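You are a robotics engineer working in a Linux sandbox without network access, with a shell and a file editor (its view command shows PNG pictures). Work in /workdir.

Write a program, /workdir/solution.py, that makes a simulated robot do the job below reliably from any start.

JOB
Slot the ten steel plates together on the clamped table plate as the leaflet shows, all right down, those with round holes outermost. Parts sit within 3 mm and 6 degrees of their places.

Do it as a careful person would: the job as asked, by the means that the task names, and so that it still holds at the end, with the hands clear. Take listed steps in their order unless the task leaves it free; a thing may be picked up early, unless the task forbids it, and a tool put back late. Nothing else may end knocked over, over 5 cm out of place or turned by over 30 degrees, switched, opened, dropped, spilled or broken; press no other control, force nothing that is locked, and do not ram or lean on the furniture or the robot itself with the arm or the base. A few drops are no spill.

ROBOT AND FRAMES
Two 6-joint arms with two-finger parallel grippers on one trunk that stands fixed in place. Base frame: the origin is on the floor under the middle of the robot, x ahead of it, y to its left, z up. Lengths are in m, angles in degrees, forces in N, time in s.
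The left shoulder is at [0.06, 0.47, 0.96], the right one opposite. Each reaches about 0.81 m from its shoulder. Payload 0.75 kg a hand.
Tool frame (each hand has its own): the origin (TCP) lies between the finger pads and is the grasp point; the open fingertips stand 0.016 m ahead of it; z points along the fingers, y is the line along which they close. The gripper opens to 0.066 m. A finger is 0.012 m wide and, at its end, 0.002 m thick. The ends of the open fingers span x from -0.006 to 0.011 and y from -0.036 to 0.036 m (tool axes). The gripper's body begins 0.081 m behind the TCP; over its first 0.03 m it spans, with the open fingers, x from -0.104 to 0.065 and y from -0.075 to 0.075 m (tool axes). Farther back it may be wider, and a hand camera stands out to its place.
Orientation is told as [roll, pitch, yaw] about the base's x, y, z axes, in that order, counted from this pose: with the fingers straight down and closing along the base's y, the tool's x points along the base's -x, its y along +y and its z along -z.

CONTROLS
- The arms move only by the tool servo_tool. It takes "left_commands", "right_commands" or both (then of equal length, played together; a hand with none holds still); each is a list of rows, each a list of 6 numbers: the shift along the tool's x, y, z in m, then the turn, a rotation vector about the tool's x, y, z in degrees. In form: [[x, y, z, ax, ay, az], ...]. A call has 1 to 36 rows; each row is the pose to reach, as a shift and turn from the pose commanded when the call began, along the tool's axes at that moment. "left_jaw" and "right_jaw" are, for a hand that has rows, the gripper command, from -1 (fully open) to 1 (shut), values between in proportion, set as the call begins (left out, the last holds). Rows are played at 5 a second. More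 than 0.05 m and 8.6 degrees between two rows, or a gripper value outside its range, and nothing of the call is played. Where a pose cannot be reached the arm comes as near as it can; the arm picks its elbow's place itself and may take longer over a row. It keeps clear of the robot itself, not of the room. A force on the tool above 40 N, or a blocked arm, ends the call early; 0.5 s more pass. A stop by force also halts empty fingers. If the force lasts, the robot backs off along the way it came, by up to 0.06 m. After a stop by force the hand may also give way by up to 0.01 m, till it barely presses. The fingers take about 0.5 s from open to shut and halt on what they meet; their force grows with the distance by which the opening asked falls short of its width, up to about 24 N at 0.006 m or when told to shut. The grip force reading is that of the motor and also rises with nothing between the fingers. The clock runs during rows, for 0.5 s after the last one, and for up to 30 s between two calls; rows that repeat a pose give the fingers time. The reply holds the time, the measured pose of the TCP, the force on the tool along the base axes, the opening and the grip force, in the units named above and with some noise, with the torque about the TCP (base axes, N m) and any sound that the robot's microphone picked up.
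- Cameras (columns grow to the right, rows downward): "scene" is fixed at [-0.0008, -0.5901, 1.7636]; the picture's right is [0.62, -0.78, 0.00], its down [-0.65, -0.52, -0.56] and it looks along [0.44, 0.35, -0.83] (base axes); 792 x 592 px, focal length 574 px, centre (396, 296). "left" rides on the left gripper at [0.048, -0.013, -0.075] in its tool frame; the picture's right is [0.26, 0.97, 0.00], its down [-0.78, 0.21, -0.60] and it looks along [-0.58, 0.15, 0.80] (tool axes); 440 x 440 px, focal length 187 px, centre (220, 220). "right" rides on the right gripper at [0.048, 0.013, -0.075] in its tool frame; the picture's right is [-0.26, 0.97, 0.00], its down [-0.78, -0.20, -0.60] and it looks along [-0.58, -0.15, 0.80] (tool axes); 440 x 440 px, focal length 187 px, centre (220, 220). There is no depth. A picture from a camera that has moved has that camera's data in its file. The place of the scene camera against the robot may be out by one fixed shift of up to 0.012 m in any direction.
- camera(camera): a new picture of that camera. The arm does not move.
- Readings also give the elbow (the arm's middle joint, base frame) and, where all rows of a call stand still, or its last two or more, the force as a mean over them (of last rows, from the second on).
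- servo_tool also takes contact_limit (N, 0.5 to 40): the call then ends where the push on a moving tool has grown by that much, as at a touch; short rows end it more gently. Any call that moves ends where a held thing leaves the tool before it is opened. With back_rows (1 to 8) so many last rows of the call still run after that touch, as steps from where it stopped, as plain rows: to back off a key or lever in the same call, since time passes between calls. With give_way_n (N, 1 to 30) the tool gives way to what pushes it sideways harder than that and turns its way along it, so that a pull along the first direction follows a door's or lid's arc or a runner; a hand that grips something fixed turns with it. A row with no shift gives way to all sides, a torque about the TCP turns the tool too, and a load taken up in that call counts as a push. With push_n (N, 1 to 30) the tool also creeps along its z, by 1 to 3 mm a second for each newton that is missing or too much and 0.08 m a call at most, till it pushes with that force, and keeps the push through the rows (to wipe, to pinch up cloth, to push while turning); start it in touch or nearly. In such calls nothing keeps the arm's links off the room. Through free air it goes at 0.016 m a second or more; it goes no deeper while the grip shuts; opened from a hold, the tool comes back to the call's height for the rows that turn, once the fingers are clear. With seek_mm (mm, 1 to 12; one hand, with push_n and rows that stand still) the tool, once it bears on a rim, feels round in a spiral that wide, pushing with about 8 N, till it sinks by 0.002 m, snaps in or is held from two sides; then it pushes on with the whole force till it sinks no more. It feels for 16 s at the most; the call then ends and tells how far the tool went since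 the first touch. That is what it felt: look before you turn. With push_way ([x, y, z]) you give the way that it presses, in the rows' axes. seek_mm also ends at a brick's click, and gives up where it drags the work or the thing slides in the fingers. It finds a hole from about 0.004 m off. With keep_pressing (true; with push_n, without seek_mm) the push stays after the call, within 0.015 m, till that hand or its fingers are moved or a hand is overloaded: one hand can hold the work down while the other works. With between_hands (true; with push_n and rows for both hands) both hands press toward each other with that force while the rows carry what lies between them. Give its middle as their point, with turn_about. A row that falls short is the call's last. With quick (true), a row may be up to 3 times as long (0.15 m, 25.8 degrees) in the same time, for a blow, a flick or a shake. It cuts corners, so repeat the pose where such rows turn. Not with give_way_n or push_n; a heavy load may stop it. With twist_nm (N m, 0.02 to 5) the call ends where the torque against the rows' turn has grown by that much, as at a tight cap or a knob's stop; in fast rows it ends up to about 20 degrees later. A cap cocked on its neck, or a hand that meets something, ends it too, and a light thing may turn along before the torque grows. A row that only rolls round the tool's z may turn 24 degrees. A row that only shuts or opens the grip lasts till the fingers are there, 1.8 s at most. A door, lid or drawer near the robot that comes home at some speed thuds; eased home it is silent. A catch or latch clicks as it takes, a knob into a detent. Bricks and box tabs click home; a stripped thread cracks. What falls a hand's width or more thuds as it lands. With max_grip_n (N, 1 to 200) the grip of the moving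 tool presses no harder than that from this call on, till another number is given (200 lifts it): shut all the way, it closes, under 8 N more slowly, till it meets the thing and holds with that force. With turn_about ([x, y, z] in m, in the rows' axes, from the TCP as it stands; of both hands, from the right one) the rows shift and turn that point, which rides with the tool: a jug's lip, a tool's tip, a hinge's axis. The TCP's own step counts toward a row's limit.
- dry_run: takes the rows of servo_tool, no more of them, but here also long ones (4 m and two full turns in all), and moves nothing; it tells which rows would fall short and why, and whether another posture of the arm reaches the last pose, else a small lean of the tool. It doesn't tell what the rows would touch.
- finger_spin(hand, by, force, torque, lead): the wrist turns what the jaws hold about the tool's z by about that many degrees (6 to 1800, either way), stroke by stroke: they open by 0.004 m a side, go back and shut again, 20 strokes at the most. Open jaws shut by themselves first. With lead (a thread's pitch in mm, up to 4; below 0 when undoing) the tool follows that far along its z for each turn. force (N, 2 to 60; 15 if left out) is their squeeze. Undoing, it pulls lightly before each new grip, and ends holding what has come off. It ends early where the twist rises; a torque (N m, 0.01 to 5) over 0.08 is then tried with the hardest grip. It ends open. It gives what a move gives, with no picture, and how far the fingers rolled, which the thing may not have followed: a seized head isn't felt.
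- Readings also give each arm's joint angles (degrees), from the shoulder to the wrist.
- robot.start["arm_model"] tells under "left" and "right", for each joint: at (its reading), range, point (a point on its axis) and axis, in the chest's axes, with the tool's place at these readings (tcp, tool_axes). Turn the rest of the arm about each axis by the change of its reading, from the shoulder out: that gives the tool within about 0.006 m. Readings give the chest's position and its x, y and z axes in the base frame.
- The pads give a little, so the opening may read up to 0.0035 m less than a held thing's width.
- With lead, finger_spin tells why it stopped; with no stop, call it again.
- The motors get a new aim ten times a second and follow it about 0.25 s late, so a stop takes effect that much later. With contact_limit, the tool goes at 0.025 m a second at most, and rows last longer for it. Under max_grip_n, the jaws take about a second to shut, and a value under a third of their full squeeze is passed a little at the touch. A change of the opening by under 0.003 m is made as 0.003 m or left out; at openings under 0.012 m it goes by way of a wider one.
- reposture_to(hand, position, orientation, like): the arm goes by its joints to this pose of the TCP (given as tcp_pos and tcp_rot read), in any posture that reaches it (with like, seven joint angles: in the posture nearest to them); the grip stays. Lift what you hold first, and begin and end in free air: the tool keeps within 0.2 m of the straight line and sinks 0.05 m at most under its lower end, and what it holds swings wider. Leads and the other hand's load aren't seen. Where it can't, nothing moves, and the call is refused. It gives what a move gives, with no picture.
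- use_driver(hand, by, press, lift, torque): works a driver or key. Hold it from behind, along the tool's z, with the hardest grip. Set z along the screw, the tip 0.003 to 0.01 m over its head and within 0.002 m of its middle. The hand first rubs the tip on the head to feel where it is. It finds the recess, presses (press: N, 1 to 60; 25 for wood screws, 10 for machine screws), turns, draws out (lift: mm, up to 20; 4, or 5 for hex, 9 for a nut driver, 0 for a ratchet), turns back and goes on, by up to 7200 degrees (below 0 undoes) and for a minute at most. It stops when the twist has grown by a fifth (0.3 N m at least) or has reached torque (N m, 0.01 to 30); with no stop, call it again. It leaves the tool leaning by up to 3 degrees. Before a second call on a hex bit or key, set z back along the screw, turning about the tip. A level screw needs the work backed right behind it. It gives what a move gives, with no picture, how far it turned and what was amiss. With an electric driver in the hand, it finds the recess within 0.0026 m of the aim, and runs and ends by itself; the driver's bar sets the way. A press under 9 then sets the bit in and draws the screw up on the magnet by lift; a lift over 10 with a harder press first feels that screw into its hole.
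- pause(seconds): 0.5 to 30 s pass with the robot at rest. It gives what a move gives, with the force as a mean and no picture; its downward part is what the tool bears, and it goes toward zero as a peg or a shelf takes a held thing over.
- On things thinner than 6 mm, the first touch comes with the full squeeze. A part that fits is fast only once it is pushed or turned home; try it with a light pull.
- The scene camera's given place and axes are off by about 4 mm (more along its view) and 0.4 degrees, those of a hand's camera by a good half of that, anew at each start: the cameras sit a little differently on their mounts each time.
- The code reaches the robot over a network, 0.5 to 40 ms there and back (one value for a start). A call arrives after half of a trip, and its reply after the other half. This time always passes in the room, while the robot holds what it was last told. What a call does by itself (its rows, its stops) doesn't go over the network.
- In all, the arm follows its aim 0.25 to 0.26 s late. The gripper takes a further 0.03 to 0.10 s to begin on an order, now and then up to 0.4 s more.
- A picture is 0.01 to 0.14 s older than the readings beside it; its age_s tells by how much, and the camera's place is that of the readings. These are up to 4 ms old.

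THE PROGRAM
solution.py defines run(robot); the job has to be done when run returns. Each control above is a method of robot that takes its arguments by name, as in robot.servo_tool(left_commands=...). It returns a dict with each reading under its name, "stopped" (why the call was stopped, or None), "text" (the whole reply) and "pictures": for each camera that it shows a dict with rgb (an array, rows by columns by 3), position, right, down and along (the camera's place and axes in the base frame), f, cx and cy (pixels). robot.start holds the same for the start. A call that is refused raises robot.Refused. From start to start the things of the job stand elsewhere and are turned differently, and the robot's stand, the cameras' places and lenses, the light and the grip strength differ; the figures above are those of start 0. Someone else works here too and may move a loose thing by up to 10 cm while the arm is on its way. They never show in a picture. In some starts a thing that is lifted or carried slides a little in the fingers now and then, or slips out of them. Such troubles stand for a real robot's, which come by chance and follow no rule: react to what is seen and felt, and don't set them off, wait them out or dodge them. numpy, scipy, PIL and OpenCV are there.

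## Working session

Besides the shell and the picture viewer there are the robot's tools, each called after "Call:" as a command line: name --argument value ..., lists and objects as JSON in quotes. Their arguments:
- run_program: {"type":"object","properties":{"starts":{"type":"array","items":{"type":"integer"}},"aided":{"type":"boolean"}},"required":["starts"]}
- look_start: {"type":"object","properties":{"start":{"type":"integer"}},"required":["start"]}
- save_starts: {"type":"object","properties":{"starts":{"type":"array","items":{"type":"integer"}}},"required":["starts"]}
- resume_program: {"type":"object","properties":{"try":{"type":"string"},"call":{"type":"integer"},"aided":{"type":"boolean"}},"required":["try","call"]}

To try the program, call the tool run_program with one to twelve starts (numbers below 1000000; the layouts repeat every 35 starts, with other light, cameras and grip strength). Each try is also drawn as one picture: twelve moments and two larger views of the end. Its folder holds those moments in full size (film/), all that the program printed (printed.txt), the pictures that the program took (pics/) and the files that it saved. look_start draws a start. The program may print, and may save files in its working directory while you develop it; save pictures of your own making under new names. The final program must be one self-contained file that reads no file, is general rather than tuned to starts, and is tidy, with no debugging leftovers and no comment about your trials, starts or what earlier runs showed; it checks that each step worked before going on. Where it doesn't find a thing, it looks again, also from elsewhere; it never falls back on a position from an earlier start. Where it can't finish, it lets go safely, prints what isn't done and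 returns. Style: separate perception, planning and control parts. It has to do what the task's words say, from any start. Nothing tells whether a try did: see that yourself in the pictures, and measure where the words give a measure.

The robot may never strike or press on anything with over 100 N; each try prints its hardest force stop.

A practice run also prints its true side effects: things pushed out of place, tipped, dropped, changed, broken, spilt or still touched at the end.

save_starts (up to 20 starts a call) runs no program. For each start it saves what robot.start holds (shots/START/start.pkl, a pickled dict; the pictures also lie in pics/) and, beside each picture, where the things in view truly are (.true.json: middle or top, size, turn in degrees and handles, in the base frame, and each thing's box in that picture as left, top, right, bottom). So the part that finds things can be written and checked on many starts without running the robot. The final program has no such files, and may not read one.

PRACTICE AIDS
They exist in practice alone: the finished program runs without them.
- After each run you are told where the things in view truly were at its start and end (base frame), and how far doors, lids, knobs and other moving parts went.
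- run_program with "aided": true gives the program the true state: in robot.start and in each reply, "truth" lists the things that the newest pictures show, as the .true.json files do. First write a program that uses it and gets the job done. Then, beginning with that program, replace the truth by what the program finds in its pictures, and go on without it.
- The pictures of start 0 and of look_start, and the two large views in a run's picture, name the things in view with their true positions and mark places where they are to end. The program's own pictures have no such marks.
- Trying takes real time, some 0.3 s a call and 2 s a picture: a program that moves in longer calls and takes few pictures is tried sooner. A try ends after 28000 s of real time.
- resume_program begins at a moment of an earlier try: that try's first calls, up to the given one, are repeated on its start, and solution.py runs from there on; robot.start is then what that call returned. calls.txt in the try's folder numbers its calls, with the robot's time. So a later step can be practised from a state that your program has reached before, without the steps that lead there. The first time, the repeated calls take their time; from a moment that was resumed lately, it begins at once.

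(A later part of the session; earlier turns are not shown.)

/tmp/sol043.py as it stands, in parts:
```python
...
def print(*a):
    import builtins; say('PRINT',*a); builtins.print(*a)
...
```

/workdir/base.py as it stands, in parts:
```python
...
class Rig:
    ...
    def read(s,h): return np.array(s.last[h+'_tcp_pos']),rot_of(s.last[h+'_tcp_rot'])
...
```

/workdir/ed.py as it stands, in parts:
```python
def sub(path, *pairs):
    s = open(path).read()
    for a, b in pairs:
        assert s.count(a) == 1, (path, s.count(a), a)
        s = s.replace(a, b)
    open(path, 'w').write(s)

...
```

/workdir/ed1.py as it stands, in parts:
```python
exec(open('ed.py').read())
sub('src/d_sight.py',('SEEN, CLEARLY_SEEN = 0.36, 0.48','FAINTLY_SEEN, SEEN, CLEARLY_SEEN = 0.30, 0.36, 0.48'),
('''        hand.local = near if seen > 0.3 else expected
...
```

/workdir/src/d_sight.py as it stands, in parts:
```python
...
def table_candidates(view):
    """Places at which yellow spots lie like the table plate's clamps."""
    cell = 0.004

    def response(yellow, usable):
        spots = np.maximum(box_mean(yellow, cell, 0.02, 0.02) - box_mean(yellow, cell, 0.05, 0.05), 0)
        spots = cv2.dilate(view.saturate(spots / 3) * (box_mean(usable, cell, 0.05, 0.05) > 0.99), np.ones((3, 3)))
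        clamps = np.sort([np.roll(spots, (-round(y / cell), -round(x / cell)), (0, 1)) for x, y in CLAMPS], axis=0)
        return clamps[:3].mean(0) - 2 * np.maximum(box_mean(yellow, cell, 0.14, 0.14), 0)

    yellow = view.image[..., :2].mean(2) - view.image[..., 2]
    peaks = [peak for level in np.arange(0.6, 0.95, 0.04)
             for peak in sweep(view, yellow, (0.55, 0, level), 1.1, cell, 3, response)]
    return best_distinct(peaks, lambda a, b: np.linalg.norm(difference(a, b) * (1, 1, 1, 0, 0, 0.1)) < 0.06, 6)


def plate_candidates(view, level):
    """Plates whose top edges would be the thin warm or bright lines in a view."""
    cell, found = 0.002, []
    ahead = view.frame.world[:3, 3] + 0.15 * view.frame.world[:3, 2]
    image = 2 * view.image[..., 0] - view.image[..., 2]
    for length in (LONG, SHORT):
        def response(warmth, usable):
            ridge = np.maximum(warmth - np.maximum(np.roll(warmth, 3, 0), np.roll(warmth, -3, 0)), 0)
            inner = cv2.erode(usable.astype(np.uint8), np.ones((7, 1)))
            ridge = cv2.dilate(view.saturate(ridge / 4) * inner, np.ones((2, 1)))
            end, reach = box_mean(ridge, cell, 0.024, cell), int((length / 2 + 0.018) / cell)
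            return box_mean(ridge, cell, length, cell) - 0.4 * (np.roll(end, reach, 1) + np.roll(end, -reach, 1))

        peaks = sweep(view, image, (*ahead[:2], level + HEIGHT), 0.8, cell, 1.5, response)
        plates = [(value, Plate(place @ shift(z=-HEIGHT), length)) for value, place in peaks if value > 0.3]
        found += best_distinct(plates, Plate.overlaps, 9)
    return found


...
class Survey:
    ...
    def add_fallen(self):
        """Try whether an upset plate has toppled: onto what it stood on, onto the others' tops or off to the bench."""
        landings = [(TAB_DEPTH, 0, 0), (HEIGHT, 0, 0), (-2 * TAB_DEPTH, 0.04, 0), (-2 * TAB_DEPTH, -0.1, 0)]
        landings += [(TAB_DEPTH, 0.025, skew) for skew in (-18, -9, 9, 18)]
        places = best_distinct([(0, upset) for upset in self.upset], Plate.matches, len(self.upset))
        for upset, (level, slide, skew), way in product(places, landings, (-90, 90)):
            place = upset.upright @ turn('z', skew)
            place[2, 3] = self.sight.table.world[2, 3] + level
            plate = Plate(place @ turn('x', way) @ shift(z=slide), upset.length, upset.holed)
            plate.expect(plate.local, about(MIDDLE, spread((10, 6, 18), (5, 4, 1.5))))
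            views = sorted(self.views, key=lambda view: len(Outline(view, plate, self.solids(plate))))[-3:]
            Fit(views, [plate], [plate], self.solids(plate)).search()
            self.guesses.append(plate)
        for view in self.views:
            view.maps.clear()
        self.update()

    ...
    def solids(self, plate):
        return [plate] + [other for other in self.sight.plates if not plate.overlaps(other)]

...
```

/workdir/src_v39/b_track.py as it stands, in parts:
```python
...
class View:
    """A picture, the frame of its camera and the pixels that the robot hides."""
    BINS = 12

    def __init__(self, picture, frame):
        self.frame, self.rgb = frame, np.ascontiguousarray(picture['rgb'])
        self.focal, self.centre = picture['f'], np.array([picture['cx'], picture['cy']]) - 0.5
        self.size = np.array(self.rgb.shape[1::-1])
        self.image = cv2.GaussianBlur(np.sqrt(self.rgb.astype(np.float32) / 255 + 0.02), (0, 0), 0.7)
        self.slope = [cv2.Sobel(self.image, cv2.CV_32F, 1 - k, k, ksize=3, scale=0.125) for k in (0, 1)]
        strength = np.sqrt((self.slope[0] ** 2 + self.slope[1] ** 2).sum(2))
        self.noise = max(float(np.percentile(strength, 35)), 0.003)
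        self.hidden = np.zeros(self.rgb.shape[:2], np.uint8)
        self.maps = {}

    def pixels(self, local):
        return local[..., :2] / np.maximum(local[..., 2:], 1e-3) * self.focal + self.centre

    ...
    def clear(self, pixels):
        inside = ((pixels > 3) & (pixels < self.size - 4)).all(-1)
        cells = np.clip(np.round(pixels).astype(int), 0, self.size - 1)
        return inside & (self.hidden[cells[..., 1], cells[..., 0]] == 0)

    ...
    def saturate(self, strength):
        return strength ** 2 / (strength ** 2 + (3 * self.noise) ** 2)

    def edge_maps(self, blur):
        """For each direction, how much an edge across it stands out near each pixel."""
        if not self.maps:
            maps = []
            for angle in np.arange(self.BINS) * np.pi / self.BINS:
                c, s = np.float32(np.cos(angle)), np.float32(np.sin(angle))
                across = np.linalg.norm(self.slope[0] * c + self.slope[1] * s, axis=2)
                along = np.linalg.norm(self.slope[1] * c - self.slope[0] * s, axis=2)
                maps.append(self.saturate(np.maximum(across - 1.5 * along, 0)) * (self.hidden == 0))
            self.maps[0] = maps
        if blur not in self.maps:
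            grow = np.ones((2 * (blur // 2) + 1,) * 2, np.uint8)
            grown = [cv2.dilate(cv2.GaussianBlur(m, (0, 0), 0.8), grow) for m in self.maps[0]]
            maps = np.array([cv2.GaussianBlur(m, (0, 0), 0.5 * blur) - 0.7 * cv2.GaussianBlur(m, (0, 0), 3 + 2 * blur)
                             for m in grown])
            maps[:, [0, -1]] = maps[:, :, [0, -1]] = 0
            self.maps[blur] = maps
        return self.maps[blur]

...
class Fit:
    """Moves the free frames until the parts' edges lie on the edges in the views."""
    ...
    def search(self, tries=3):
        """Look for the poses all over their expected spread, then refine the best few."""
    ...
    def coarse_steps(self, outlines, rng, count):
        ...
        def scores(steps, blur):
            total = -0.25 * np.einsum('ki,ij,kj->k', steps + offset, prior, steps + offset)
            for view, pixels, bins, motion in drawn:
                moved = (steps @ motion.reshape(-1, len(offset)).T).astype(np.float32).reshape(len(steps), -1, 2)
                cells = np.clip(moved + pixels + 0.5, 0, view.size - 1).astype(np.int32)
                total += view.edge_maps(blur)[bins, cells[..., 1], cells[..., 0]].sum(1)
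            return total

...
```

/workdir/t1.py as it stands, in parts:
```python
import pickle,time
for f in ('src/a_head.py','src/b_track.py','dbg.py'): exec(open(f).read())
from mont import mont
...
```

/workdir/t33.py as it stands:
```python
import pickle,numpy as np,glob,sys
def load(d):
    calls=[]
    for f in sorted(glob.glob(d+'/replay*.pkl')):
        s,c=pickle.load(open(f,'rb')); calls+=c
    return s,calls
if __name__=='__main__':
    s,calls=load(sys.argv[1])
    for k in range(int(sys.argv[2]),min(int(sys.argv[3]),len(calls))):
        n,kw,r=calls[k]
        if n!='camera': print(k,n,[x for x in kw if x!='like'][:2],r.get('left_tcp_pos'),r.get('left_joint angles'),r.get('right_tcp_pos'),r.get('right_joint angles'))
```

Call:
run_program --starts '[112,113,114,115,116,117,118,119,120,121,122,27]' --aided true

```text
start 112: the program ran to its end; ended at 1369 s after 706 calls; force stops 0; side effects: none; picture: runs/045_start112/film.png
truly, at the start (base frame, m): long holed plate middle [0.606, 0.31, 0.77], turned -90.0 degrees; long plain rib middle [0.502, 0.31, 0.77], turned -90.0 degrees; long plain rib middle [0.658, 0.31, 0.77], turned -90.0 degrees; long holed plate middle [0.554, 0.31, 0.77], turned -90.0 degrees; short holed plate middle [0.58, -0.277, 0.773], turned 0.0 degrees; short plain rib middle [0.58, -0.185, 0.773], turned 0.0 degrees; short plain rib middle [0.58, -0.231, 0.773], turned 0.0 degrees; short plain rib middle [0.58, -0.323, 0.773], turned 0.0 degrees; short plain rib middle [0.58, -0.415, 0.773], turned 0.0 degrees; short holed plate middle [0.58, -0.369, 0.773], turned 0.0 degrees; green tray middle [0.6, -0.625, 0.757], turned -90.0 degrees
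truly, at the end (base frame, m): long holed plate middle [0.655, 0.005, 0.776], turned -90.0 degrees; long plain rib middle [0.555, 0.005, 0.776], turned -90.0 degrees; long plain rib middle [0.605, 0.005, 0.776], turned -90.0 degrees; long holed plate middle [0.505, 0.005, 0.776], turned -90.0 degrees; short holed plate middle [0.581, 0.13, 0.779], turned 0.0 degrees; short plain rib middle [0.58, -0.02, 0.779], turned 0.0 degrees; short plain rib middle [0.58, 0.03, 0.779], turned 0.0 degrees; short plain rib middle [0.58, 0.08, 0.779], turned 0.0 degrees; short plain rib middle [0.58, -0.07, 0.779], turned 0.0 degrees; short holed plate middle [0.58, -0.12, 0.779], turned 0.0 degrees; green tray middle [0.6, -0.625, 0.757], turned -90.0 degrees
Looking again, since the right arm was stopped: stopped in row 6 (right hand): the held thing left the tool; the commanded pose is now the measured one
Looking again, since the left arm was stopped: stopped in row 7 (left hand): the held thing left the tool; the commanded pose is now the measured one
All ten plates are slotted in and right down.

start 113: the program ran to its end; ended at 988 s after 577 calls; force stops 0; side effects: none; picture: runs/045_start113/film.png
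truly, at the start (base frame, m): long holed plate middle [0.606, 0.31, 0.77], turned -90.0 degrees; long plain rib middle [0.502, 0.31, 0.77], turned -90.0 degrees; long plain rib middle [0.658, 0.31, 0.77], turned -90.0 degrees; long holed plate middle [0.554, 0.31, 0.77], turned -90.0 degrees; short holed plate middle [0.58, -0.277, 0.773], turned 0.0 degrees; short plain rib middle [0.58, -0.185, 0.773], turned 0.0 degrees; short plain rib middle [0.58, -0.231, 0.773], turned 0.0 degrees; short plain rib middle [0.58, -0.323, 0.773], turned 0.0 degrees; short plain rib middle [0.58, -0.415, 0.773], turned 0.0 degrees; short holed plate middle [0.58, -0.369, 0.773], turned 0.0 degrees; green tray middle [0.6, -0.625, 0.757], turned -90.0 degrees
truly, at the end (base frame, m): long holed plate middle [0.655, 0.005, 0.776], turned -90.0 degrees; long plain rib middle [0.555, 0.005, 0.776], turned -90.0 degrees; long plain rib middle [0.605, 0.005, 0.776], turned -90.0 degrees; long holed plate middle [0.505, 0.005, 0.776], turned -90.0 degrees; short holed plate middle [0.58, 0.13, 0.779], turned 0.0 degrees; short plain rib middle [0.58, -0.02, 0.779], turned 0.0 degrees; short plain rib middle [0.58, 0.031, 0.779], turned 0.0 degrees; short plain rib middle [0.58, 0.08, 0.779], turned 0.0 degrees; short plain rib middle [0.58, -0.07, 0.779], turned 0.0 degrees; short holed plate middle [0.58, -0.12, 0.779], turned 0.0 degrees
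All ten plates are slotted in and right down.

start 114: the program ran to its end; ended at 1063 s after 608 calls; force stops 1, the hardest at 40 N; side effects: none; picture: runs/045_start114/film.png
truly, at the start (base frame, m): long holed plate middle [0.606, 0.31, 0.77], turned -90.0 degrees; long plain rib middle [0.502, 0.31, 0.77], turned -90.0 degrees; long plain rib middle [0.658, 0.31, 0.77], turned -90.0 degrees; long holed plate middle [0.554, 0.31, 0.77], turned -90.0 degrees; short holed plate middle [0.58, -0.277, 0.773], turned 0.0 degrees; short plain rib middle [0.58, -0.185, 0.773], turned 0.0 degrees; short plain rib middle [0.58, -0.231, 0.773], turned 0.0 degrees; short plain rib middle [0.58, -0.323, 0.773], turned 0.0 degrees; short plain rib middle [0.58, -0.415, 0.773], turned 0.0 degrees; short holed plate middle [0.58, -0.369, 0.773], turned 0.0 degrees; green tray middle [0.6, -0.625, 0.757], turned -90.0 degrees
truly, at the end (base frame, m): long holed plate middle [0.655, 0.005, 0.776], turned -90.0 degrees; long plain rib middle [0.555, 0.005, 0.776], turned -90.0 degrees; long plain rib middle [0.605, 0.005, 0.776], turned -90.0 degrees; long holed plate middle [0.505, 0.005, 0.776], turned -90.0 degrees; short holed plate middle [0.579, 0.13, 0.779], turned 0.0 degrees; short plain rib middle [0.58, -0.02, 0.779], turned 0.0 degrees; short plain rib middle [0.58, 0.03, 0.779], turned 0.0 degrees; short plain rib middle [0.58, 0.08, 0.779], turned 0.0 degrees; short plain rib middle [0.58, -0.07, 0.779], turned 0.0 degrees; short holed plate middle [0.58, -0.12, 0.779], turned 0.0 degrees
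Once more, since the right arm was stopped: stopped in row 9 (right hand): the force on the tool passed its limit at 40 N (the readings are from after the stop); the commanded pose is now the measured one
All ten plates are slotted in and right down.

start 115: the program did not end by itself; ended at 419 s after 217 calls; force stops 0; side effects: none; picture: runs/045_start115/film.png
truly, at the start (base frame, m): long holed plate middle [0.606, 0.31, 0.77], turned -90.0 degrees; long plain rib middle [0.502, 0.31, 0.77], turned -90.0 degrees; long plain rib middle [0.658, 0.31, 0.77], turned -90.0 degrees; long holed plate middle [0.554, 0.31, 0.77], turned -90.0 degrees; short holed plate middle [0.58, -0.277, 0.773], turned 0.0 degrees; short plain rib middle [0.58, -0.185, 0.773], turned 0.0 degrees; short plain rib middle [0.58, -0.231, 0.773], turned 0.0 degrees; short plain rib middle [0.58, -0.323, 0.773], turned 0.0 degrees; short plain rib middle [0.58, -0.415, 0.773], turned 0.0 degrees; short holed plate middle [0.58, -0.369, 0.773], turned 0.0 degrees; silver nozzle middle [0.45, 0.82, 0.897], turned -90.0 degrees; red tray middle [0.48, 0.67, 0.752], turned -90.0 degrees; burnt insulator middle [0.43, 0.93, 0.746], turned -90.0 degrees
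truly, at the end (base frame, m): long holed plate middle [0.655, 0.005, 0.776], turned -90.0 degrees; long plain rib middle [0.558, 0.005, 0.776], turned -90.0 degrees; long plain rib middle [0.605, 0.005, 0.776], turned -90.0 degrees; long holed plate middle [0.549, 0.157, 0.783], turned -97.0 degrees; short holed plate middle [0.58, -0.277, 0.773], turned 0.0 degrees; short plain rib middle [0.58, -0.185, 0.773], turned 0.0 degrees; short plain rib middle [0.58, -0.231, 0.773], turned 0.0 degrees; short plain rib middle [0.58, -0.323, 0.773], turned 0.0 degrees; short plain rib middle [0.58, -0.415, 0.773], turned 0.0 degrees; short holed plate middle [0.58, -0.369, 0.773], turned 0.0 degrees; red tray middle [0.48, 0.67, 0.752], turned -90.0 degrees
Looking again, since the left arm was stopped: stopped in row 10 (left hand): the held thing left the tool; the commanded pose is now the measured one

start 116: the program ran to its end; ended at 1224 s after 632 calls; force stops 0; side effects: none; picture: runs/045_start116/film.png
truly, at the start (base frame, m): long holed plate middle [0.606, 0.31, 0.77], turned -90.0 degrees; long plain rib middle [0.502, 0.31, 0.77], turned -90.0 degrees; long plain rib middle [0.658, 0.31, 0.77], turned -90.0 degrees; long holed plate middle [0.554, 0.31, 0.77], turned -90.0 degrees; short holed plate middle [0.58, -0.277, 0.773], turned 0.0 degrees; short plain rib middle [0.58, -0.185, 0.773], turned 0.0 degrees; short plain rib middle [0.58, -0.231, 0.773], turned 0.0 degrees; short plain rib middle [0.58, -0.323, 0.773], turned 0.0 degrees; short plain rib middle [0.58, -0.415, 0.773], turned 0.0 degrees; short holed plate middle [0.58, -0.369, 0.773], turned 0.0 degrees
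truly, at the end (base frame, m): long holed plate middle [0.655, 0.005, 0.776], turned -90.0 degrees; long plain rib middle [0.555, 0.005, 0.776], turned -90.0 degrees; long plain rib middle [0.605, 0.005, 0.776], turned -90.0 degrees; long holed plate middle [0.505, 0.005, 0.776], turned -90.0 degrees; short holed plate middle [0.58, 0.13, 0.779], turned 0.0 degrees; short plain rib middle [0.58, -0.02, 0.779], turned 0.0 degrees; short plain rib middle [0.58, 0.03, 0.779], turned 0.0 degrees; short plain rib middle [0.58, 0.08, 0.779], turned 0.0 degrees; short plain rib middle [0.58, -0.07, 0.779], turned 0.0 degrees; short holed plate middle [0.58, -0.12, 0.779], turned 0.0 degrees
Looking again, since the left arm was stopped: stopped in row 6 (left hand): the held thing left the tool; the commanded pose is now the measured one
All ten plates are slotted in and right down.

start 117: the program ran to its end; ended at 1360 s after 688 calls; force stops 0; side effects: none; picture: runs/045_start117/film.png
truly, at the start (base frame, m): long holed plate middle [0.606, 0.31, 0.77], turned -90.0 degrees; long plain rib middle [0.502, 0.31, 0.77], turned -90.0 degrees; long plain rib middle [0.658, 0.31, 0.77], turned -90.0 degrees; long holed plate middle [0.554, 0.31, 0.77], turned -90.0 degrees; short holed plate middle [0.58, -0.277, 0.773], turned 0.0 degrees; short plain rib middle [0.58, -0.185, 0.773], turned 0.0 degrees; short plain rib middle [0.58, -0.231, 0.773], turned 0.0 degrees; short plain rib middle [0.58, -0.323, 0.773], turned 0.0 degrees; short plain rib middle [0.58, -0.415, 0.773], turned 0.0 degrees; short holed plate middle [0.58, -0.369, 0.773], turned 0.0 degrees
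truly, at the end (base frame, m): long holed plate middle [0.655, 0.005, 0.776], turned -90.0 degrees; long plain rib middle [0.555, 0.005, 0.776], turned -90.0 degrees; long plain rib middle [0.605, 0.005, 0.776], turned -90.0 degrees; long holed plate middle [0.505, 0.005, 0.776], turned -90.0 degrees; short holed plate middle [0.58, 0.13, 0.779], turned 0.0 degrees; short plain rib middle [0.58, -0.02, 0.779], turned 0.0 degrees; short plain rib middle [0.58, 0.03, 0.779], turned 0.0 degrees; short plain rib middle [0.58, 0.08, 0.779], turned 0.0 degrees; short plain rib middle [0.58, -0.07, 0.779], turned 0.0 degrees; short holed plate middle [0.58, -0.12, 0.779], turned 0.0 degrees
Looking again, since the right arm was stopped: stopped in row 7 (right hand): the held thing left the tool; the commanded pose is now the measured one
Looking again, since the right arm was stopped: stopped in row 6 (right hand): the held thing left the tool; the commanded pose is now the measured one
All ten plates are slotted in and right down.

start 118: the program ran to its end; ended at 1903 s after 867 calls; force stops 0; side effects: none; picture: runs/045_start118/film.png
truly, at the start (base frame, m): long holed plate middle [0.606, 0.31, 0.77], turned -90.0 degrees; long plain rib middle [0.502, 0.31, 0.77], turned -90.0 degrees; long plain rib middle [0.658, 0.31, 0.77], turned -90.0 degrees; long holed plate middle [0.554, 0.31, 0.77], turned -90.0 degrees; short holed plate middle [0.58, -0.277, 0.773], turned 0.0 degrees; short plain rib middle [0.58, -0.185, 0.773], turned 0.0 degrees; short plain rib middle [0.58, -0.231, 0.773], turned 0.0 degrees; short plain rib middle [0.58, -0.323, 0.773], turned 0.0 degrees; short plain rib middle [0.58, -0.415, 0.773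], turned 0.0 degrees; short holed plate middle [0.58, -0.369, 0.773], turned 0.0 degrees
truly, at the end (base frame, m): long holed plate middle [0.655, 0.005, 0.776], turned -90.0 degrees; long plain rib middle [0.555, 0.005, 0.776], turned 90.0 degrees; long plain rib middle [0.605, 0.005, 0.776], turned -90.0 degrees; long holed plate middle [0.505, 0.005, 0.776], turned -90.0 degrees; short holed plate middle [0.58, 0.13, 0.779], turned 0.0 degrees; short plain rib middle [0.58, -0.02, 0.779], turned 0.0 degrees; short plain rib middle [0.58, 0.03, 0.779], turned 0.0 degrees; short plain rib middle [0.58, 0.08, 0.779], turned 0.0 degrees; short plain rib middle [0.58, -0.07, 0.779], turned 0.0 degrees; short holed plate middle [0.58, -0.12, 0.779], turned 0.0 degrees
Looking again, since the left arm was stopped: stopped in row 6 (left hand): the held thing left the tool; the commanded pose is now the measured one
Looking again, since the left arm was stopped: stopped in row 5 (left hand): the held thing left the tool; the commanded pose is now the measured one
Looking again, since the left arm was stopped: stopped in row 16 (left hand): the held thing left the tool; the commanded pose is now the measured one
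All ten plates are slotted in and right down.

start 119: the program did not end by itself; ended at 805 s after 472 calls; force stops 0; side effects: slot short is still touched; picture: runs/045_start119/film.png
truly, at the start (base frame, m): long holed plate middle [0.606, 0.31, 0.77], turned -90.0 degrees; long plain rib middle [0.502, 0.31, 0.77], turned -90.0 degrees; long plain rib middle [0.658, 0.31, 0.77], turned -90.0 degrees; long holed plate middle [0.554, 0.31, 0.77], turned -90.0 degrees; short holed plate middle [0.58, -0.277, 0.773], turned 0.0 degrees; short plain rib middle [0.58, -0.185, 0.773], turned 0.0 degrees; short plain rib middle [0.58, -0.231, 0.773], turned 0.0 degrees; short plain rib middle [0.58, -0.323, 0.773], turned 0.0 degrees; short plain rib middle [0.58, -0.415, 0.773], turned 0.0 degrees; short holed plate middle [0.58, -0.369, 0.773], turned 0.0 degrees
truly, at the end (base frame, m): long holed plate middle [0.655, 0.006, 0.776], turned -90.0 degrees; long plain rib middle [0.555, 0.006, 0.776], turned -90.0 degrees; long plain rib middle [0.605, 0.006, 0.776], turned -90.0 degrees; long holed plate middle [0.505, 0.006, 0.776], turned -90.0 degrees; short holed plate middle [0.58, -0.277, 0.773], turned 0.0 degrees; short plain rib middle [0.58, -0.019, 0.779], turned 0.0 degrees; short plain rib middle [0.58, 0.031, 0.779], turned 0.0 degrees; short plain rib middle [0.58, 0.081, 0.779], turned 0.0 degrees; short plain rib middle [0.581, -0.07, 0.779], turned 0.0 degrees; short holed plate middle [0.581, -0.12, 0.81], turned 0.0 degrees; table top leaflet middle [0.826, 0.03, 0.873], turned -92.0 degrees

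start 120: the program ran to its end; ended at 1062 s after 592 calls; force stops 0; side effects: none; picture: runs/045_start120/film.png
truly, at the start (base frame, m): long holed plate middle [0.606, 0.31, 0.77], turned -90.0 degrees; long plain rib middle [0.502, 0.31, 0.77], turned -90.0 degrees; long plain rib middle [0.658, 0.31, 0.77], turned -90.0 degrees; long holed plate middle [0.554, 0.31, 0.77], turned -90.0 degrees; short holed plate middle [0.58, -0.277, 0.773], turned 0.0 degrees; short plain rib middle [0.58, -0.185, 0.773], turned 0.0 degrees; short plain rib middle [0.58, -0.231, 0.773], turned 0.0 degrees; short plain rib middle [0.58, -0.323, 0.773], turned 0.0 degrees; short plain rib middle [0.58, -0.415, 0.773], turned 0.0 degrees; short holed plate middle [0.58, -0.369, 0.773], turned 0.0 degrees
truly, at the end (base frame, m): long holed plate middle [0.655, 0.006, 0.776], turned -90.0 degrees; long plain rib middle [0.555, 0.005, 0.776], turned -90.0 degrees; long plain rib middle [0.605, 0.006, 0.776], turned -90.0 degrees; long holed plate middle [0.505, 0.005, 0.776], turned -90.0 degrees; short holed plate middle [0.58, 0.131, 0.779], turned 0.0 degrees; short plain rib middle [0.58, -0.02, 0.779], turned 0.0 degrees; short plain rib middle [0.58, 0.031, 0.779], turned 0.0 degrees; short plain rib middle [0.58, 0.081, 0.779], turned 0.0 degrees; short plain rib middle [0.58, -0.07, 0.779], turned 0.0 degrees; short holed plate middle [0.58, -0.119, 0.779], turned 0.0 degrees
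All ten plates are slotted in and right down.

start 121: the program ran to its end; ended at 1349 s after 596 calls; force stops 0; side effects: none; picture: runs/045_start121/film.png
truly, at the start (base frame, m): long holed plate middle [0.606, 0.31, 0.77], turned -90.0 degrees; long plain rib middle [0.502, 0.31, 0.77], turned -90.0 degrees; long plain rib middle [0.658, 0.31, 0.77], turned -90.0 degrees; long holed plate middle [0.554, 0.31, 0.77], turned -90.0 degrees; short holed plate middle [0.58, -0.277, 0.773], turned 0.0 degrees; short plain rib middle [0.58, -0.185, 0.773], turned 0.0 degrees; short plain rib middle [0.58, -0.231, 0.773], turned 0.0 degrees; short plain rib middle [0.58, -0.323, 0.773], turned 0.0 degrees; short plain rib middle [0.58, -0.415, 0.773], turned 0.0 degrees; short holed plate middle [0.58, -0.369, 0.773], turned 0.0 degrees
truly, at the end (base frame, m): long holed plate middle [0.655, 0.005, 0.776], turned -90.0 degrees; long plain rib middle [0.555, 0.005, 0.776], turned -90.0 degrees; long plain rib middle [0.605, 0.005, 0.776], turned -90.0 degrees; long holed plate middle [0.505, 0.005, 0.776], turned -90.0 degrees; short holed plate middle [0.58, 0.13, 0.779], turned 0.0 degrees; short plain rib middle [0.58, -0.02, 0.779], turned 0.0 degrees; short plain rib middle [0.58, 0.03, 0.779], turned 0.0 degrees; short plain rib middle [0.58, 0.08, 0.779], turned 0.0 degrees; short plain rib middle [0.58, -0.07, 0.779], turned 0.0 degrees; short holed plate middle [0.58, -0.12, 0.779], turned 0.0 degrees
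All ten plates are slotted in and right down.

start 122: the program ran to its end; ended at 1167 s after 668 calls; force stops 0; side effects: none; picture: runs/045_start122/film.png
truly, at the start (base frame, m): long holed plate middle [0.606, 0.31, 0.77], turned -90.0 degrees; long plain rib middle [0.502, 0.31, 0.77], turned -90.0 degrees; long plain rib middle [0.658, 0.31, 0.77], turned -90.0 degrees; long holed plate middle [0.554, 0.31, 0.77], turned -90.0 degrees; short holed plate middle [0.58, -0.277, 0.773], turned 0.0 degrees; short plain rib middle [0.58, -0.185, 0.773], turned 0.0 degrees; short plain rib middle [0.58, -0.231, 0.773], turned 0.0 degrees; short plain rib middle [0.58, -0.323, 0.773], turned 0.0 degrees; short plain rib middle [0.58, -0.415, 0.773], turned 0.0 degrees; short holed plate middle [0.58, -0.369, 0.773], turned 0.0 degrees
truly, at the end (base frame, m): long holed plate middle [0.655, 0.005, 0.776], turned -90.0 degrees; long plain rib middle [0.555, 0.005, 0.776], turned -90.0 degrees; long plain rib middle [0.605, 0.005, 0.776], turned -90.0 degrees; long holed plate middle [0.505, 0.005, 0.776], turned -90.0 degrees; short holed plate middle [0.579, 0.13, 0.779], turned 0.0 degrees; short plain rib middle [0.58, -0.02, 0.779], turned 0.0 degrees; short plain rib middle [0.58, 0.03, 0.779], turned 0.0 degrees; short plain rib middle [0.58, 0.08, 0.779], turned 0.0 degrees; short plain rib middle [0.58, -0.07, 0.779], turned 0.0 degrees; short holed plate middle [0.58, -0.12, 0.779], turned 0.0 degrees; red tray middle [0.48, 0.67, 0.752], turned -90.0 degrees
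All ten plates are slotted in and right down.

start 27: the program ran to its end; ended at 1068 s after 601 calls; force stops 0; side effects: none; picture: runs/045_start27/film.png
truly, at the start (base frame, m): long holed plate middle [0.606, 0.31, 0.77], turned -90.0 degrees; long plain rib middle [0.502, 0.31, 0.77], turned -90.0 degrees; long plain rib middle [0.658, 0.31, 0.77], turned -90.0 degrees; long holed plate middle [0.554, 0.31, 0.77], turned -90.0 degrees; short holed plate middle [0.58, -0.277, 0.773], turned 0.0 degrees; short plain rib middle [0.58, -0.185, 0.773], turned 0.0 degrees; short plain rib middle [0.58, -0.231, 0.773], turned 0.0 degrees; short plain rib middle [0.58, -0.323, 0.773], turned 0.0 degrees; short plain rib middle [0.58, -0.415, 0.773], turned 0.0 degrees; short holed plate middle [0.58, -0.369, 0.773], turned 0.0 degrees; green tray middle [0.6, -0.625, 0.757], turned -90.0 degrees
truly, at the end (base frame, m): long holed plate middle [0.655, 0.005, 0.776], turned -90.0 degrees; long plain rib middle [0.555, 0.005, 0.776], turned -90.0 degrees; long plain rib middle [0.605, 0.005, 0.776], turned -90.0 degrees; long holed plate middle [0.505, 0.005, 0.776], turned -90.0 degrees; short holed plate middle [0.58, 0.13, 0.779], turned 0.0 degrees; short plain rib middle [0.58, -0.02, 0.779], turned 0.0 degrees; short plain rib middle [0.58, 0.03, 0.779], turned 0.0 degrees; short plain rib middle [0.58, 0.08, 0.779], turned 0.0 degrees; short plain rib middle [0.58, -0.07, 0.779], turned 0.0 degrees; short holed plate middle [0.58, -0.12, 0.779], turned 0.0 degrees
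All ten plates are slotted in and right down.
```

```bash
cd /workdir; for s in 115 119; do ls -la --time-style=full-iso runs/045_start$s | grep -v "f[0-9][0-9][0-9]_"; tail -5 runs/045_start$s/log.txt | cut -c1-200; tail -3 runs/045_start$s/calls.txt | cut -c1-200; cat runs/045_start$s/printed.txt | tail -5; done; dmesg 2>/dev/null | tail -5; cat /sys/fs/cgroup/memory.events /sys/fs/cgroup/memory.max /sys/fs/cgroup/memory.peak 2>/dev/null; free -m; for d in runs/045_*; do echo $d $(stat -c %y $d/f000_left.jpg | cut -c12-19) $(stat -c %y $d/log.txt | cut -c12-19) $(tail -1 $d/log.txt | cut -c1-30); done
```

```text
total 12620
drwxr-xr-x   4 agent agent    4096 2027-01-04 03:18:33.462207078 +0000 .
drwxr-xr-x 190 agent agent    4096 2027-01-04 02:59:32.850165389 +0000 ..
-rw-r--r--   1 agent agent    4598 1970-01-01 00:00:00.000000000 +0000 calls.txt
drwxr-xr-x   2 agent agent    4096 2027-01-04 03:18:31.942207022 +0000 film
-rw-r--r--   1 agent agent 1386430 1970-01-01 00:00:00.000000000 +0000 film.png
-rw-r--r--   1 agent agent   20493 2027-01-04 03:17:22.290204476 +0000 log.txt
drwxr-xr-x   2 agent agent    4096 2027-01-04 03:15:33.355116807 +0000 pics
-rw-r--r--   1 agent agent     151 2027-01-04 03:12:58.474194834 +0000 printed.txt
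-rw-r--r--   1 agent agent  118077 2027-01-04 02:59:11.576808056 +0000 solution.py
    0.17 False  [ 579.1 -322.9  748.9] yaw -0.3 holes 0.11 [0.   0.   0.   0.   0.43 0.51 0.57 0.49]
    0.17 False  [ 579.7 -231.4  748. ] yaw -0.2 holes 0.09 [0.   0.   0.   0.   0.51 0.64 0.41 0.56]
    0.17 False  [ 579.8 -185.2  748.7] yaw -0.2 holes 0.15 [0.43 0.   0.   0.   0.49 0.54 0.4  0.61]
    0.17 True  [ 578.9 -368.7  749.1] yaw 179.7 holes 0.53 [0.   0.   0.   0.   0.53 0.58 0.62 0.5 ]
    0.17 False  [ 578.8 -414.7  749.5] yaw 179.6 holes 0.11 [0.   0.   0.   0.   0.38 0.49 0.59 0.4 ]
215 407.4 s reposture_to
216 407.4 s camera
217 419.4 s reposture_to
Looking again, since the left arm was stopped: stopped in row 10 (left hand): the held thing left the tool; the commanded pose is now the measured one
total 31796
drwxr-xr-x   4 agent agent   12288 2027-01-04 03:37:57.478249621 +0000 .
drwxr-xr-x 190 agent agent    4096 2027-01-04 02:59:32.850165389 +0000 ..
-rw-r--r--   1 agent agent   10046 1970-01-01 00:00:00.000000000 +0000 calls.txt
drwxr-xr-x   2 agent agent    4096 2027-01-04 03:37:55.310249542 +0000 film
-rw-r--r--   1 agent agent 1486593 1970-01-01 00:00:00.000000000 +0000 film.png
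-rw-r--r--   1 agent agent   47524 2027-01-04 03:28:23.406228640 +0000 log.txt
drwxr-xr-x   2 agent agent   16384 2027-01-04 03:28:10.143367909 +0000 pics
-rw-r--r--   1 agent agent       0 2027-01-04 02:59:32.426165374 +0000 printed.txt
-rw-r--r--   1 agent agent  118077 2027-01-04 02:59:31.998165358 +0000 solution.py
#126 c470  r surprise [ 0.3 -0.1  0.2 -0.  -0.   0.2] sup 0.57 l surprise [ 1.   0.1  0.1  0.  -0.  -0. ] sup 0.66
      plate moved [-0.8 -0.6 -0.4 -0.5  0.3 -0.2] sup [0.62 0.51] off [ 0.4 -0.8 39.  -4.3  0.1  0.2] ERR [-0.6  0.  -0.1] yaw 0.2 tilt 4.3/4
> align c470
   go r [ 1.3  0.3  0.4 -0.  -0.1 -0.1] q [  43.   42.   78.  -33.   42. -116.] F [10.0, 9.9, -7.1] w 0.0037
   go r [ 0.7 -0.4  1.6  0.1  0.  -0.1] q [  42.   42.   78.  -33.   42. -116.] F [10.0, 9.9, -6.9] w 0.0037
470 799.2 s camera
471 803.0 s servo_tool
472 805.0 s servo_tool
               total        used        free      shared  buff/cache   available
Mem:            3984         384        3394          13         468        3600
Swap:              0           0           0
runs/045_start112 02:59:55 03:49:05 real time 2981
runs/045_start113 02:59:54 03:40:23 real time 2459
runs/045_start114 03:00:15 03:41:49 real time 2534
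runs/045_start115 02:59:30 03:17:22 0.17 False [ 578.8 -414.7
runs/045_start116 02:59:33 03:47:52 real time 2919
runs/045_start117 02:59:57 03:50:05 real time 3043
runs/045_start118 02:59:31 04:01:47 real time 3755
runs/045_start119 03:00:11 03:28:23 go r [ 0.7 -0.4 1.6 0.1
runs/045_start120 02:59:51 03:41:20 real time 2518
runs/045_start121 03:00:15 03:52:05 real time 3149
runs/045_start122 02:59:33 03:45:56 real time 2804
runs/045_start27 03:00:13 03:42:13 real time 2558
```

View /workdir/runs/045_start115/film.png

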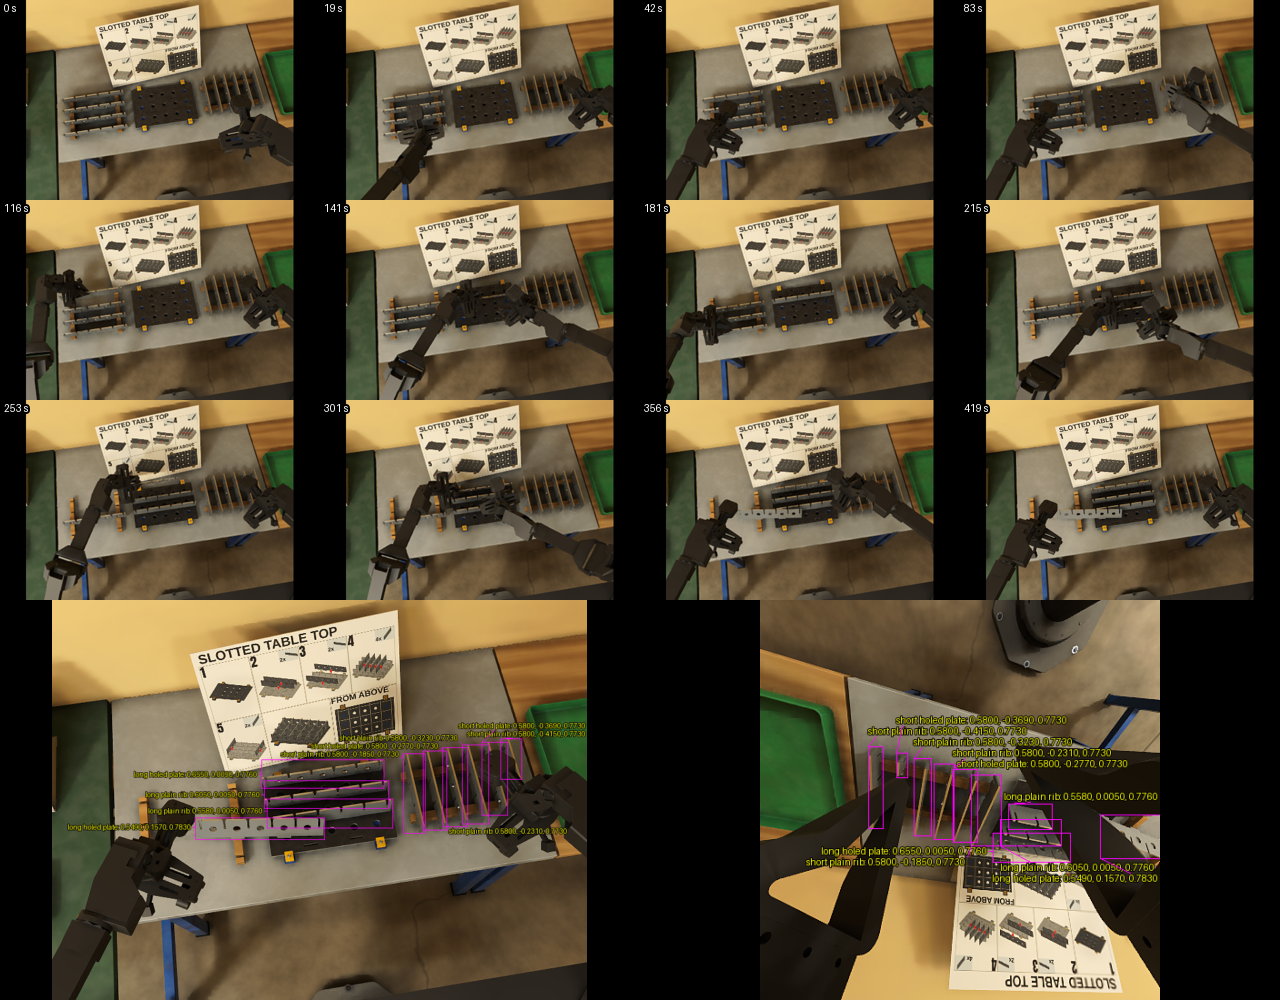

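```bash
cd /workdir && python3 - <<'EOF'
exec(open('ed.py').read())
sub('src/b_track.py',
("""        self.image = cv2.GaussianBlur(np.sqrt(self.rgb.astype(np.float32) / 255 + 0.02), (0, 0), 0.7)
        self.slope = [cv2.Sobel(self.image, cv2.CV_32F""","""        self.slope = [cv2.Sobel(self.image(), cv2.CV_32F"""),
("""    def pixels(self, local):""","""    def image(self):
        return cv2.GaussianBlur(np.sqrt(self.rgb.astype(np.float32) / 255 + 0.02), (0, 0), 0.7)

    def pixels(self, local):"""),
("    BINS = 12\n","    BINS, FULL = 12, 127\n"),
("how much an edge across it stands out near each pixel.","how much an edge across it stands out near each pixel (up to FULL)."),
("""                maps.append(self.saturate(np.maximum(across - 1.5 * along, 0)) * (self.hidden == 0))
            self.maps[0] = maps
""","""                edges = self.saturate(np.maximum(across - 1.5 * along, 0)) * (self.hidden == 0)
                maps.append(np.rint(cv2.GaussianBlur(edges, (0, 0), 0.8) * self.FULL).astype(np.uint8))
            self.maps[0] = maps
"""),
("""            grow = np.ones((2 * (blur // 2) + 1,) * 2, np.uint8)
            grown = [cv2.dilate(cv2.GaussianBlur(m, (0, 0), 0.8), grow) for m in self.maps[0]]
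            maps = np.array([cv2.GaussianBlur(m, (0, 0), 0.5 * blur) - 0.7 * cv2.GaussianBlur(m, (0, 0), 3 + 2 * blur)
                             for m in grown])
            maps[:, [0, -1]] = maps[:, :, [0, -1]] = 0
            self.maps[blur] = maps
""","""            self.maps[blur] = np.zeros((self.BINS, *self.hidden.shape), np.int8)
            for edges, out in zip(self.maps[0], self.maps[blur]):
                grown = cv2.dilate(edges, np.ones((blur | 1,) * 2, np.uint8)).astype(np.float32)
                near, around = (cv2.GaussianBlur(grown, (0, 0), width) for width in (0.5 * blur, 3 + 2 * blur))
                out[1:-1, 1:-1] = np.rint(near - 0.7 * around)[1:-1, 1:-1]
"""),
("cells[..., 1], cells[..., 0]].sum(1)\n","cells[..., 1], cells[..., 0]].sum(1) / View.FULL\n"))
sub('src/d_sight.py',
("    yellow = view.image[..., :2].mean(2) - view.image[..., 2]\n","    yellow = view.image() @ np.float32((0.5, 0.5, -1))\n"),
("    image = 2 * view.image[..., 0] - view.image[..., 2]\n","    image = view.image() @ np.float32((2, 0, -1))\n"),
("""            Fit(views, [plate], [plate], self.solids(plate)).search()
            self.guesses.append(plate)
        for view in self.views:
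            view.maps.clear()
""","""            Fit(views, [plate], [plate], self.solids(plate)).search()
            self.guesses.append(plate)
            for view in set(self.views) - set(views):
                view.maps.clear()
"""))
EOF
grep -n "\.image" src/*.py dbg*.py
(OMP_NUM_THREADS=1 /usr/bin/env python3 -c "
import sys,resource; sys.argv=['t40','sv/043_start10_266.pkl']; exec(open('t40.py').read()); print(resource.getrusage(0).ru_maxrss//1024,'MB')" | grep "CHOSEN\|MB\|time") & OMP_NUM_THREADS=1 python3 t41.py runs/045_start113 80; wait
```

```text
src/b_track.py:36:        self.slope = [cv2.Sobel(self.image(), cv2.CV_32F, 1 - k, k, ksize=3, scale=0.125) for k in (0, 1)]
src/d_sight.py:111:    yellow = view.image() @ np.float32((0.5, 0.5, -1))
src/d_sight.py:121:    image = view.image() @ np.float32((2, 0, -1))
start (27, 27)
import (94, 94)
loaded (102, 154)
1 reposture_to (103, 154) 1 s
4 reposture_to (134, 173) 6 s
time 83
   CHOSEN [429.5   5.7 741.8] yaw 90.3 tilt -89.6 ev 675 sup 0.62
349 MB
46 servo_tool (189, 189) 93 s
67 servo_tool (202, 202) 96 s
diverged at 80 (168, 202) 102.806690569
```

```bash
cd /workdir && cp -r src src_v40 && cat > an26.py <<'EOF'
import glob,re,pickle,numpy as np
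from t33 import load
n=0
for d in sorted(glob.glob('runs/0[2-4]*')):
    if int(d[5:8])<28: continue
    try: L=open(d+'/log.txt').read().split('\n')
    except: continue
    n+=sum(l.startswith('=== plate') for l in L)
    for i,l in enumerate(L):
        if l.startswith('PRINT') and 'left the tool' in l:
            hand=re.search(r'(left|right) hand',l)[1]
            pos=[x for x in L[max(i-22,0):i] if x.startswith(hand+'_tcp_pos')]
            pl=[x for x in L[:i] if x.startswith('=== plate')][-1]
            st=[x for x in L[:i] if x.startswith('>')][-1]
            print(d[5:],hand[0],re.search(r'row \d+',l)[0],pos[-1].split(':')[1] if pos else '',st,pl[10:].split(' call')[0], '|',[x for x in L if x.startswith('PRINT')][-1][6:22])
print(n,'plates')
EOF
python3 an26.py
```

```text
028_start15 l row 8  [0.5546, 0.3302, 0.8311] > carry c170 [0.54 0.31 0.74] to [0.5  0.01 0.74] | All ten plates a
028_start20 l row 7  [0.5612, 0.3335, 0.8326] > carry c187 [0.55 0.31 0.74] to [0.5  0.   0.75] | All ten plates a
028_start23 l row 6  [0.4968, 0.027, 0.8024] > stand_up c252 [0.56 0.32 0.75] to [0.51 0.01 0.75] | All ten plates a
028_start25 l row 8  [0.5407, 0.016, 0.8627] > carry c329 [ 0.58 -0.32  0.72] to [0.58 0.09 0.73] | Not done: 5 plat
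028_start25 r row 7  [0.5389, -0.2305, 0.8289] > carry c444 [ 0.58 -0.22  0.72] to [0.58 0.09 0.73] | Not done: 5 plat
031_start24 l row 5  [0.6096, 0.3381, 0.8933] > carry c126 [0.61 0.3  0.74] to [ 0.66 -0.    0.75] | All ten plates a
031_start24 l row 6  [0.5373, 0.0058, 0.8584] > carry c472 [ 0.58 -0.24  0.74] to [0.58 0.02 0.75] | All ten plates a
031_start27 r row 7  [0.5349, -0.3126, 0.8367] > carry c286 [ 0.57 -0.32  0.74] to [0.57 0.08 0.75] | All ten plates a
031_start33 l row 7  [0.6592, 0.3305, 0.8347] > carry c31 [0.65 0.3  0.74] to [ 0.6  -0.    0.75] | Not done: 9 plat
031_start42 r row 6  [0.5391, -0.4179, 0.8819] > carry c209 [ 0.59 -0.42  0.75] to [ 0.59 -0.07  0.76] | All ten plates a
032_start29 l row 7  [0.5037, 0.3281, 0.8295] > carry c73 [0.5  0.31 0.76] to [0.55 0.01 0.76] | All ten plates a
032_start29 l row 5  [0.555, 0.3281, 0.8859] > carry c286 [0.55 0.31 0.76] to [0.5  0.01 0.76] | All ten plates a
032_start33 l row 6  [0.6205, 0.0991, 0.8684] > carry c31 [0.65 0.3  0.74] to [ 0.6  -0.    0.75] | All ten plates a
032_start33 l row 8  [0.507, 0.3263, 0.8365] > carry c111 [0.49 0.3  0.74] to [ 0.6  -0.    0.75] | All ten plates a
032_start43 l row 6  [0.5528, 0.3257, 0.8377] > carry c187 [0.56 0.31 0.75] to [0.51 0.01 0.75] | All ten plates a
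032_start43 l row 5  [0.5344, 0.0019, 0.8655] > carry c565 [ 0.58 -0.28  0.75] to [0.58 0.13 0.75] | All ten plates a
032_start44 l row 4  [0.6075, 0.339, 0.8817] > carry c112 [0.6  0.3  0.74] to [ 0.65 -0.01  0.75] | Not done: 7 plat
032_start46 l row 6  [0.5057, 0.3323, 0.8332] > carry c111 [0.51 0.31 0.74] to [0.56 0.01 0.75] | All ten plates a
032_start49 l row 6  [0.6057, 0.3379, 0.8308] > carry c109 [0.6  0.31 0.74] to [0.65 0.   0.75] | Not done: 7 plat
032_start49 l row 8  [0.6056, 0.3384, 0.8317] > carry c154 [0.6  0.31 0.74] to [0.65 0.   0.75] | Not done: 7 plat
036_start3 l row 6  [0.6672, 0.3306, 0.8319] > carry c31 [0.66 0.31 0.73] to [0.6  0.   0.74] | Not done: 9 plat
037_start3 l row 17  [0.496, 0.317, 1.0078] > turn_over c139 [0.48 0.31 0.73] to [0.55 0.   0.74] | Not done: 9 plat
038_start100 l row 6  [0.6585, 0.3263, 0.8356] > carry c31 [0.65 0.3  0.74] to [ 0.6  -0.    0.75] | All ten plates a
038_start100 r row 8  [0.5348, -0.2683, 0.8311] > carry c533 [ 0.57 -0.29  0.74] to [0.57 0.12 0.75] | All ten plates a
038_start102 l row 7  [0.5531, 0.3293, 0.8274] > carry c209 [0.55 0.3  0.74] to [ 0.5  -0.01  0.75] | All ten plates a
038_start104 l row 7  [0.5955, 0.0248, 0.8337] > set_down c40 [0.66 0.31 0.74] to [0.61 0.01 0.75] | Not done: 9 plat
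038_start105 l row 7  [0.5549, 0.3291, 0.8357] > carry c176 [0.56 0.31 0.74] to [0.51 0.01 0.75] | All ten plates a
038_start107 l row 6  [0.6568, 0.3236, 0.8302] > carry c31 [0.65 0.31 0.74] to [0.6  0.01 0.75] | All ten plates a
038_start107 r row 7  [0.5349, -0.2191, 0.8302] > carry c392 [ 0.58 -0.23  0.74] to [0.58 0.03 0.75] | All ten plates a
038_start107 r row 8  [0.5344, -0.1731, 0.8308] > carry c506 [ 0.58 -0.19  0.74] to [ 0.58 -0.02  0.75] | All ten plates a
038_start110 l row 6  [0.5419, 0.0163, 0.8593] > set_down c83 [0.51 0.3  0.73] to [ 0.56 -0.    0.74] | Looking again, s
040_start2 l row 5  [0.5557, 0.1293, 0.8044] > withdraw c89 [0.59 0.02 0.75] to [0.61 0.   0.75] | Not done: 9 plat
040_start2 r row 29  [0.4435, -0.1637, 0.8059] > withdraw c289 [ 0.53 -0.    0.75] to [0.56 0.   0.75] | Not done: 9 plat
040_start2 r row 8  [0.475, -0.0869, 0.8419] > carry c330 [ 0.51 -0.08  0.76] to [0.56 0.   0.75] | Not done: 9 plat
040_start4 l row 6  [0.5018, 0.0646, 0.8015] > carry c164 [0.52 0.   0.75] to [0.56 0.01 0.74] | Not done: 9 plat
041_start1 r row 18  [0.4692, -0.1371, 0.8147] > withdraw c276 [ 0.54 -0.    0.75] to [ 0.56 -0.    0.75] | Not done: 8 plat
042_start10 l row 7  [0.6355, 0.0977, 0.8203] > creep c132 [0.61 0.31 0.73] to [0.66 0.01 0.74] | Not done: 7 plat
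044_start27 l row 8  [0.5909, 0.0203, 0.8176] > set_down c40 [0.65 0.31 0.74] to [0.6  0.01 0.75] | Not done: 2 plat
044_start27 r row 8  [0.5349, -0.0418, 0.8533] > carry c179 [ 0.5  -0.05  0.75] to [0.6  0.01 0.75] | Not done: 2 plat
044_start27 l row 6  [0.6077, 0.3355, 0.8346] > carry c397 [0.6  0.31 0.74] to [0.65 0.01 0.75] | Not done: 2 plat
045_start112 r row 6  [0.54, -0.3754, 0.829] > carry c483 [ 0.58 -0.37  0.75] to [ 0.58 -0.12  0.75] | All ten plates a
045_start112 l row 7  [0.5368, 0.0004, 0.8849] > carry c617 [ 0.58 -0.27  0.75] to [0.58 0.13 0.75] | All ten plates a
045_start115 l row 10  [0.5159, 0.141, 0.8861] > carry c184 [0.55 0.3  0.74] to [ 0.5  -0.01  0.75] | Looking again, s
045_start116 l row 6  [0.5281, -0.004, 0.8616] > carry c381 [ 0.59 -0.24  0.74] to [0.59 0.02 0.75] | All ten plates a
045_start117 r row 7  [0.5333, -0.2198, 0.8339] > carry c351 [ 0.57 -0.24  0.73] to [0.57 0.03 0.74] | All ten plates a
045_start117 r row 6  [0.5332, -0.2649, 0.8321] > carry c562 [ 0.57 -0.28  0.73] to [0.57 0.13 0.74] | All ten plates a
045_start118 l row 6  [0.5486, 0.0303, 0.8598] > set_down c94 [0.51 0.31 0.74] to [0.56 0.   0.74] | All ten plates a
045_start118 l row 5  [0.5346, 0.141, 0.798] > withdraw c154 [0.56 0.01 0.75] to [0.56 0.   0.74] | All ten plates a
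045_start118 l row 16  [0.4777, 0.1461, 0.8173] > withdraw c197 [0.56 0.   0.75] to [0.56 0.   0.74] | All ten plates a
866 plates
```

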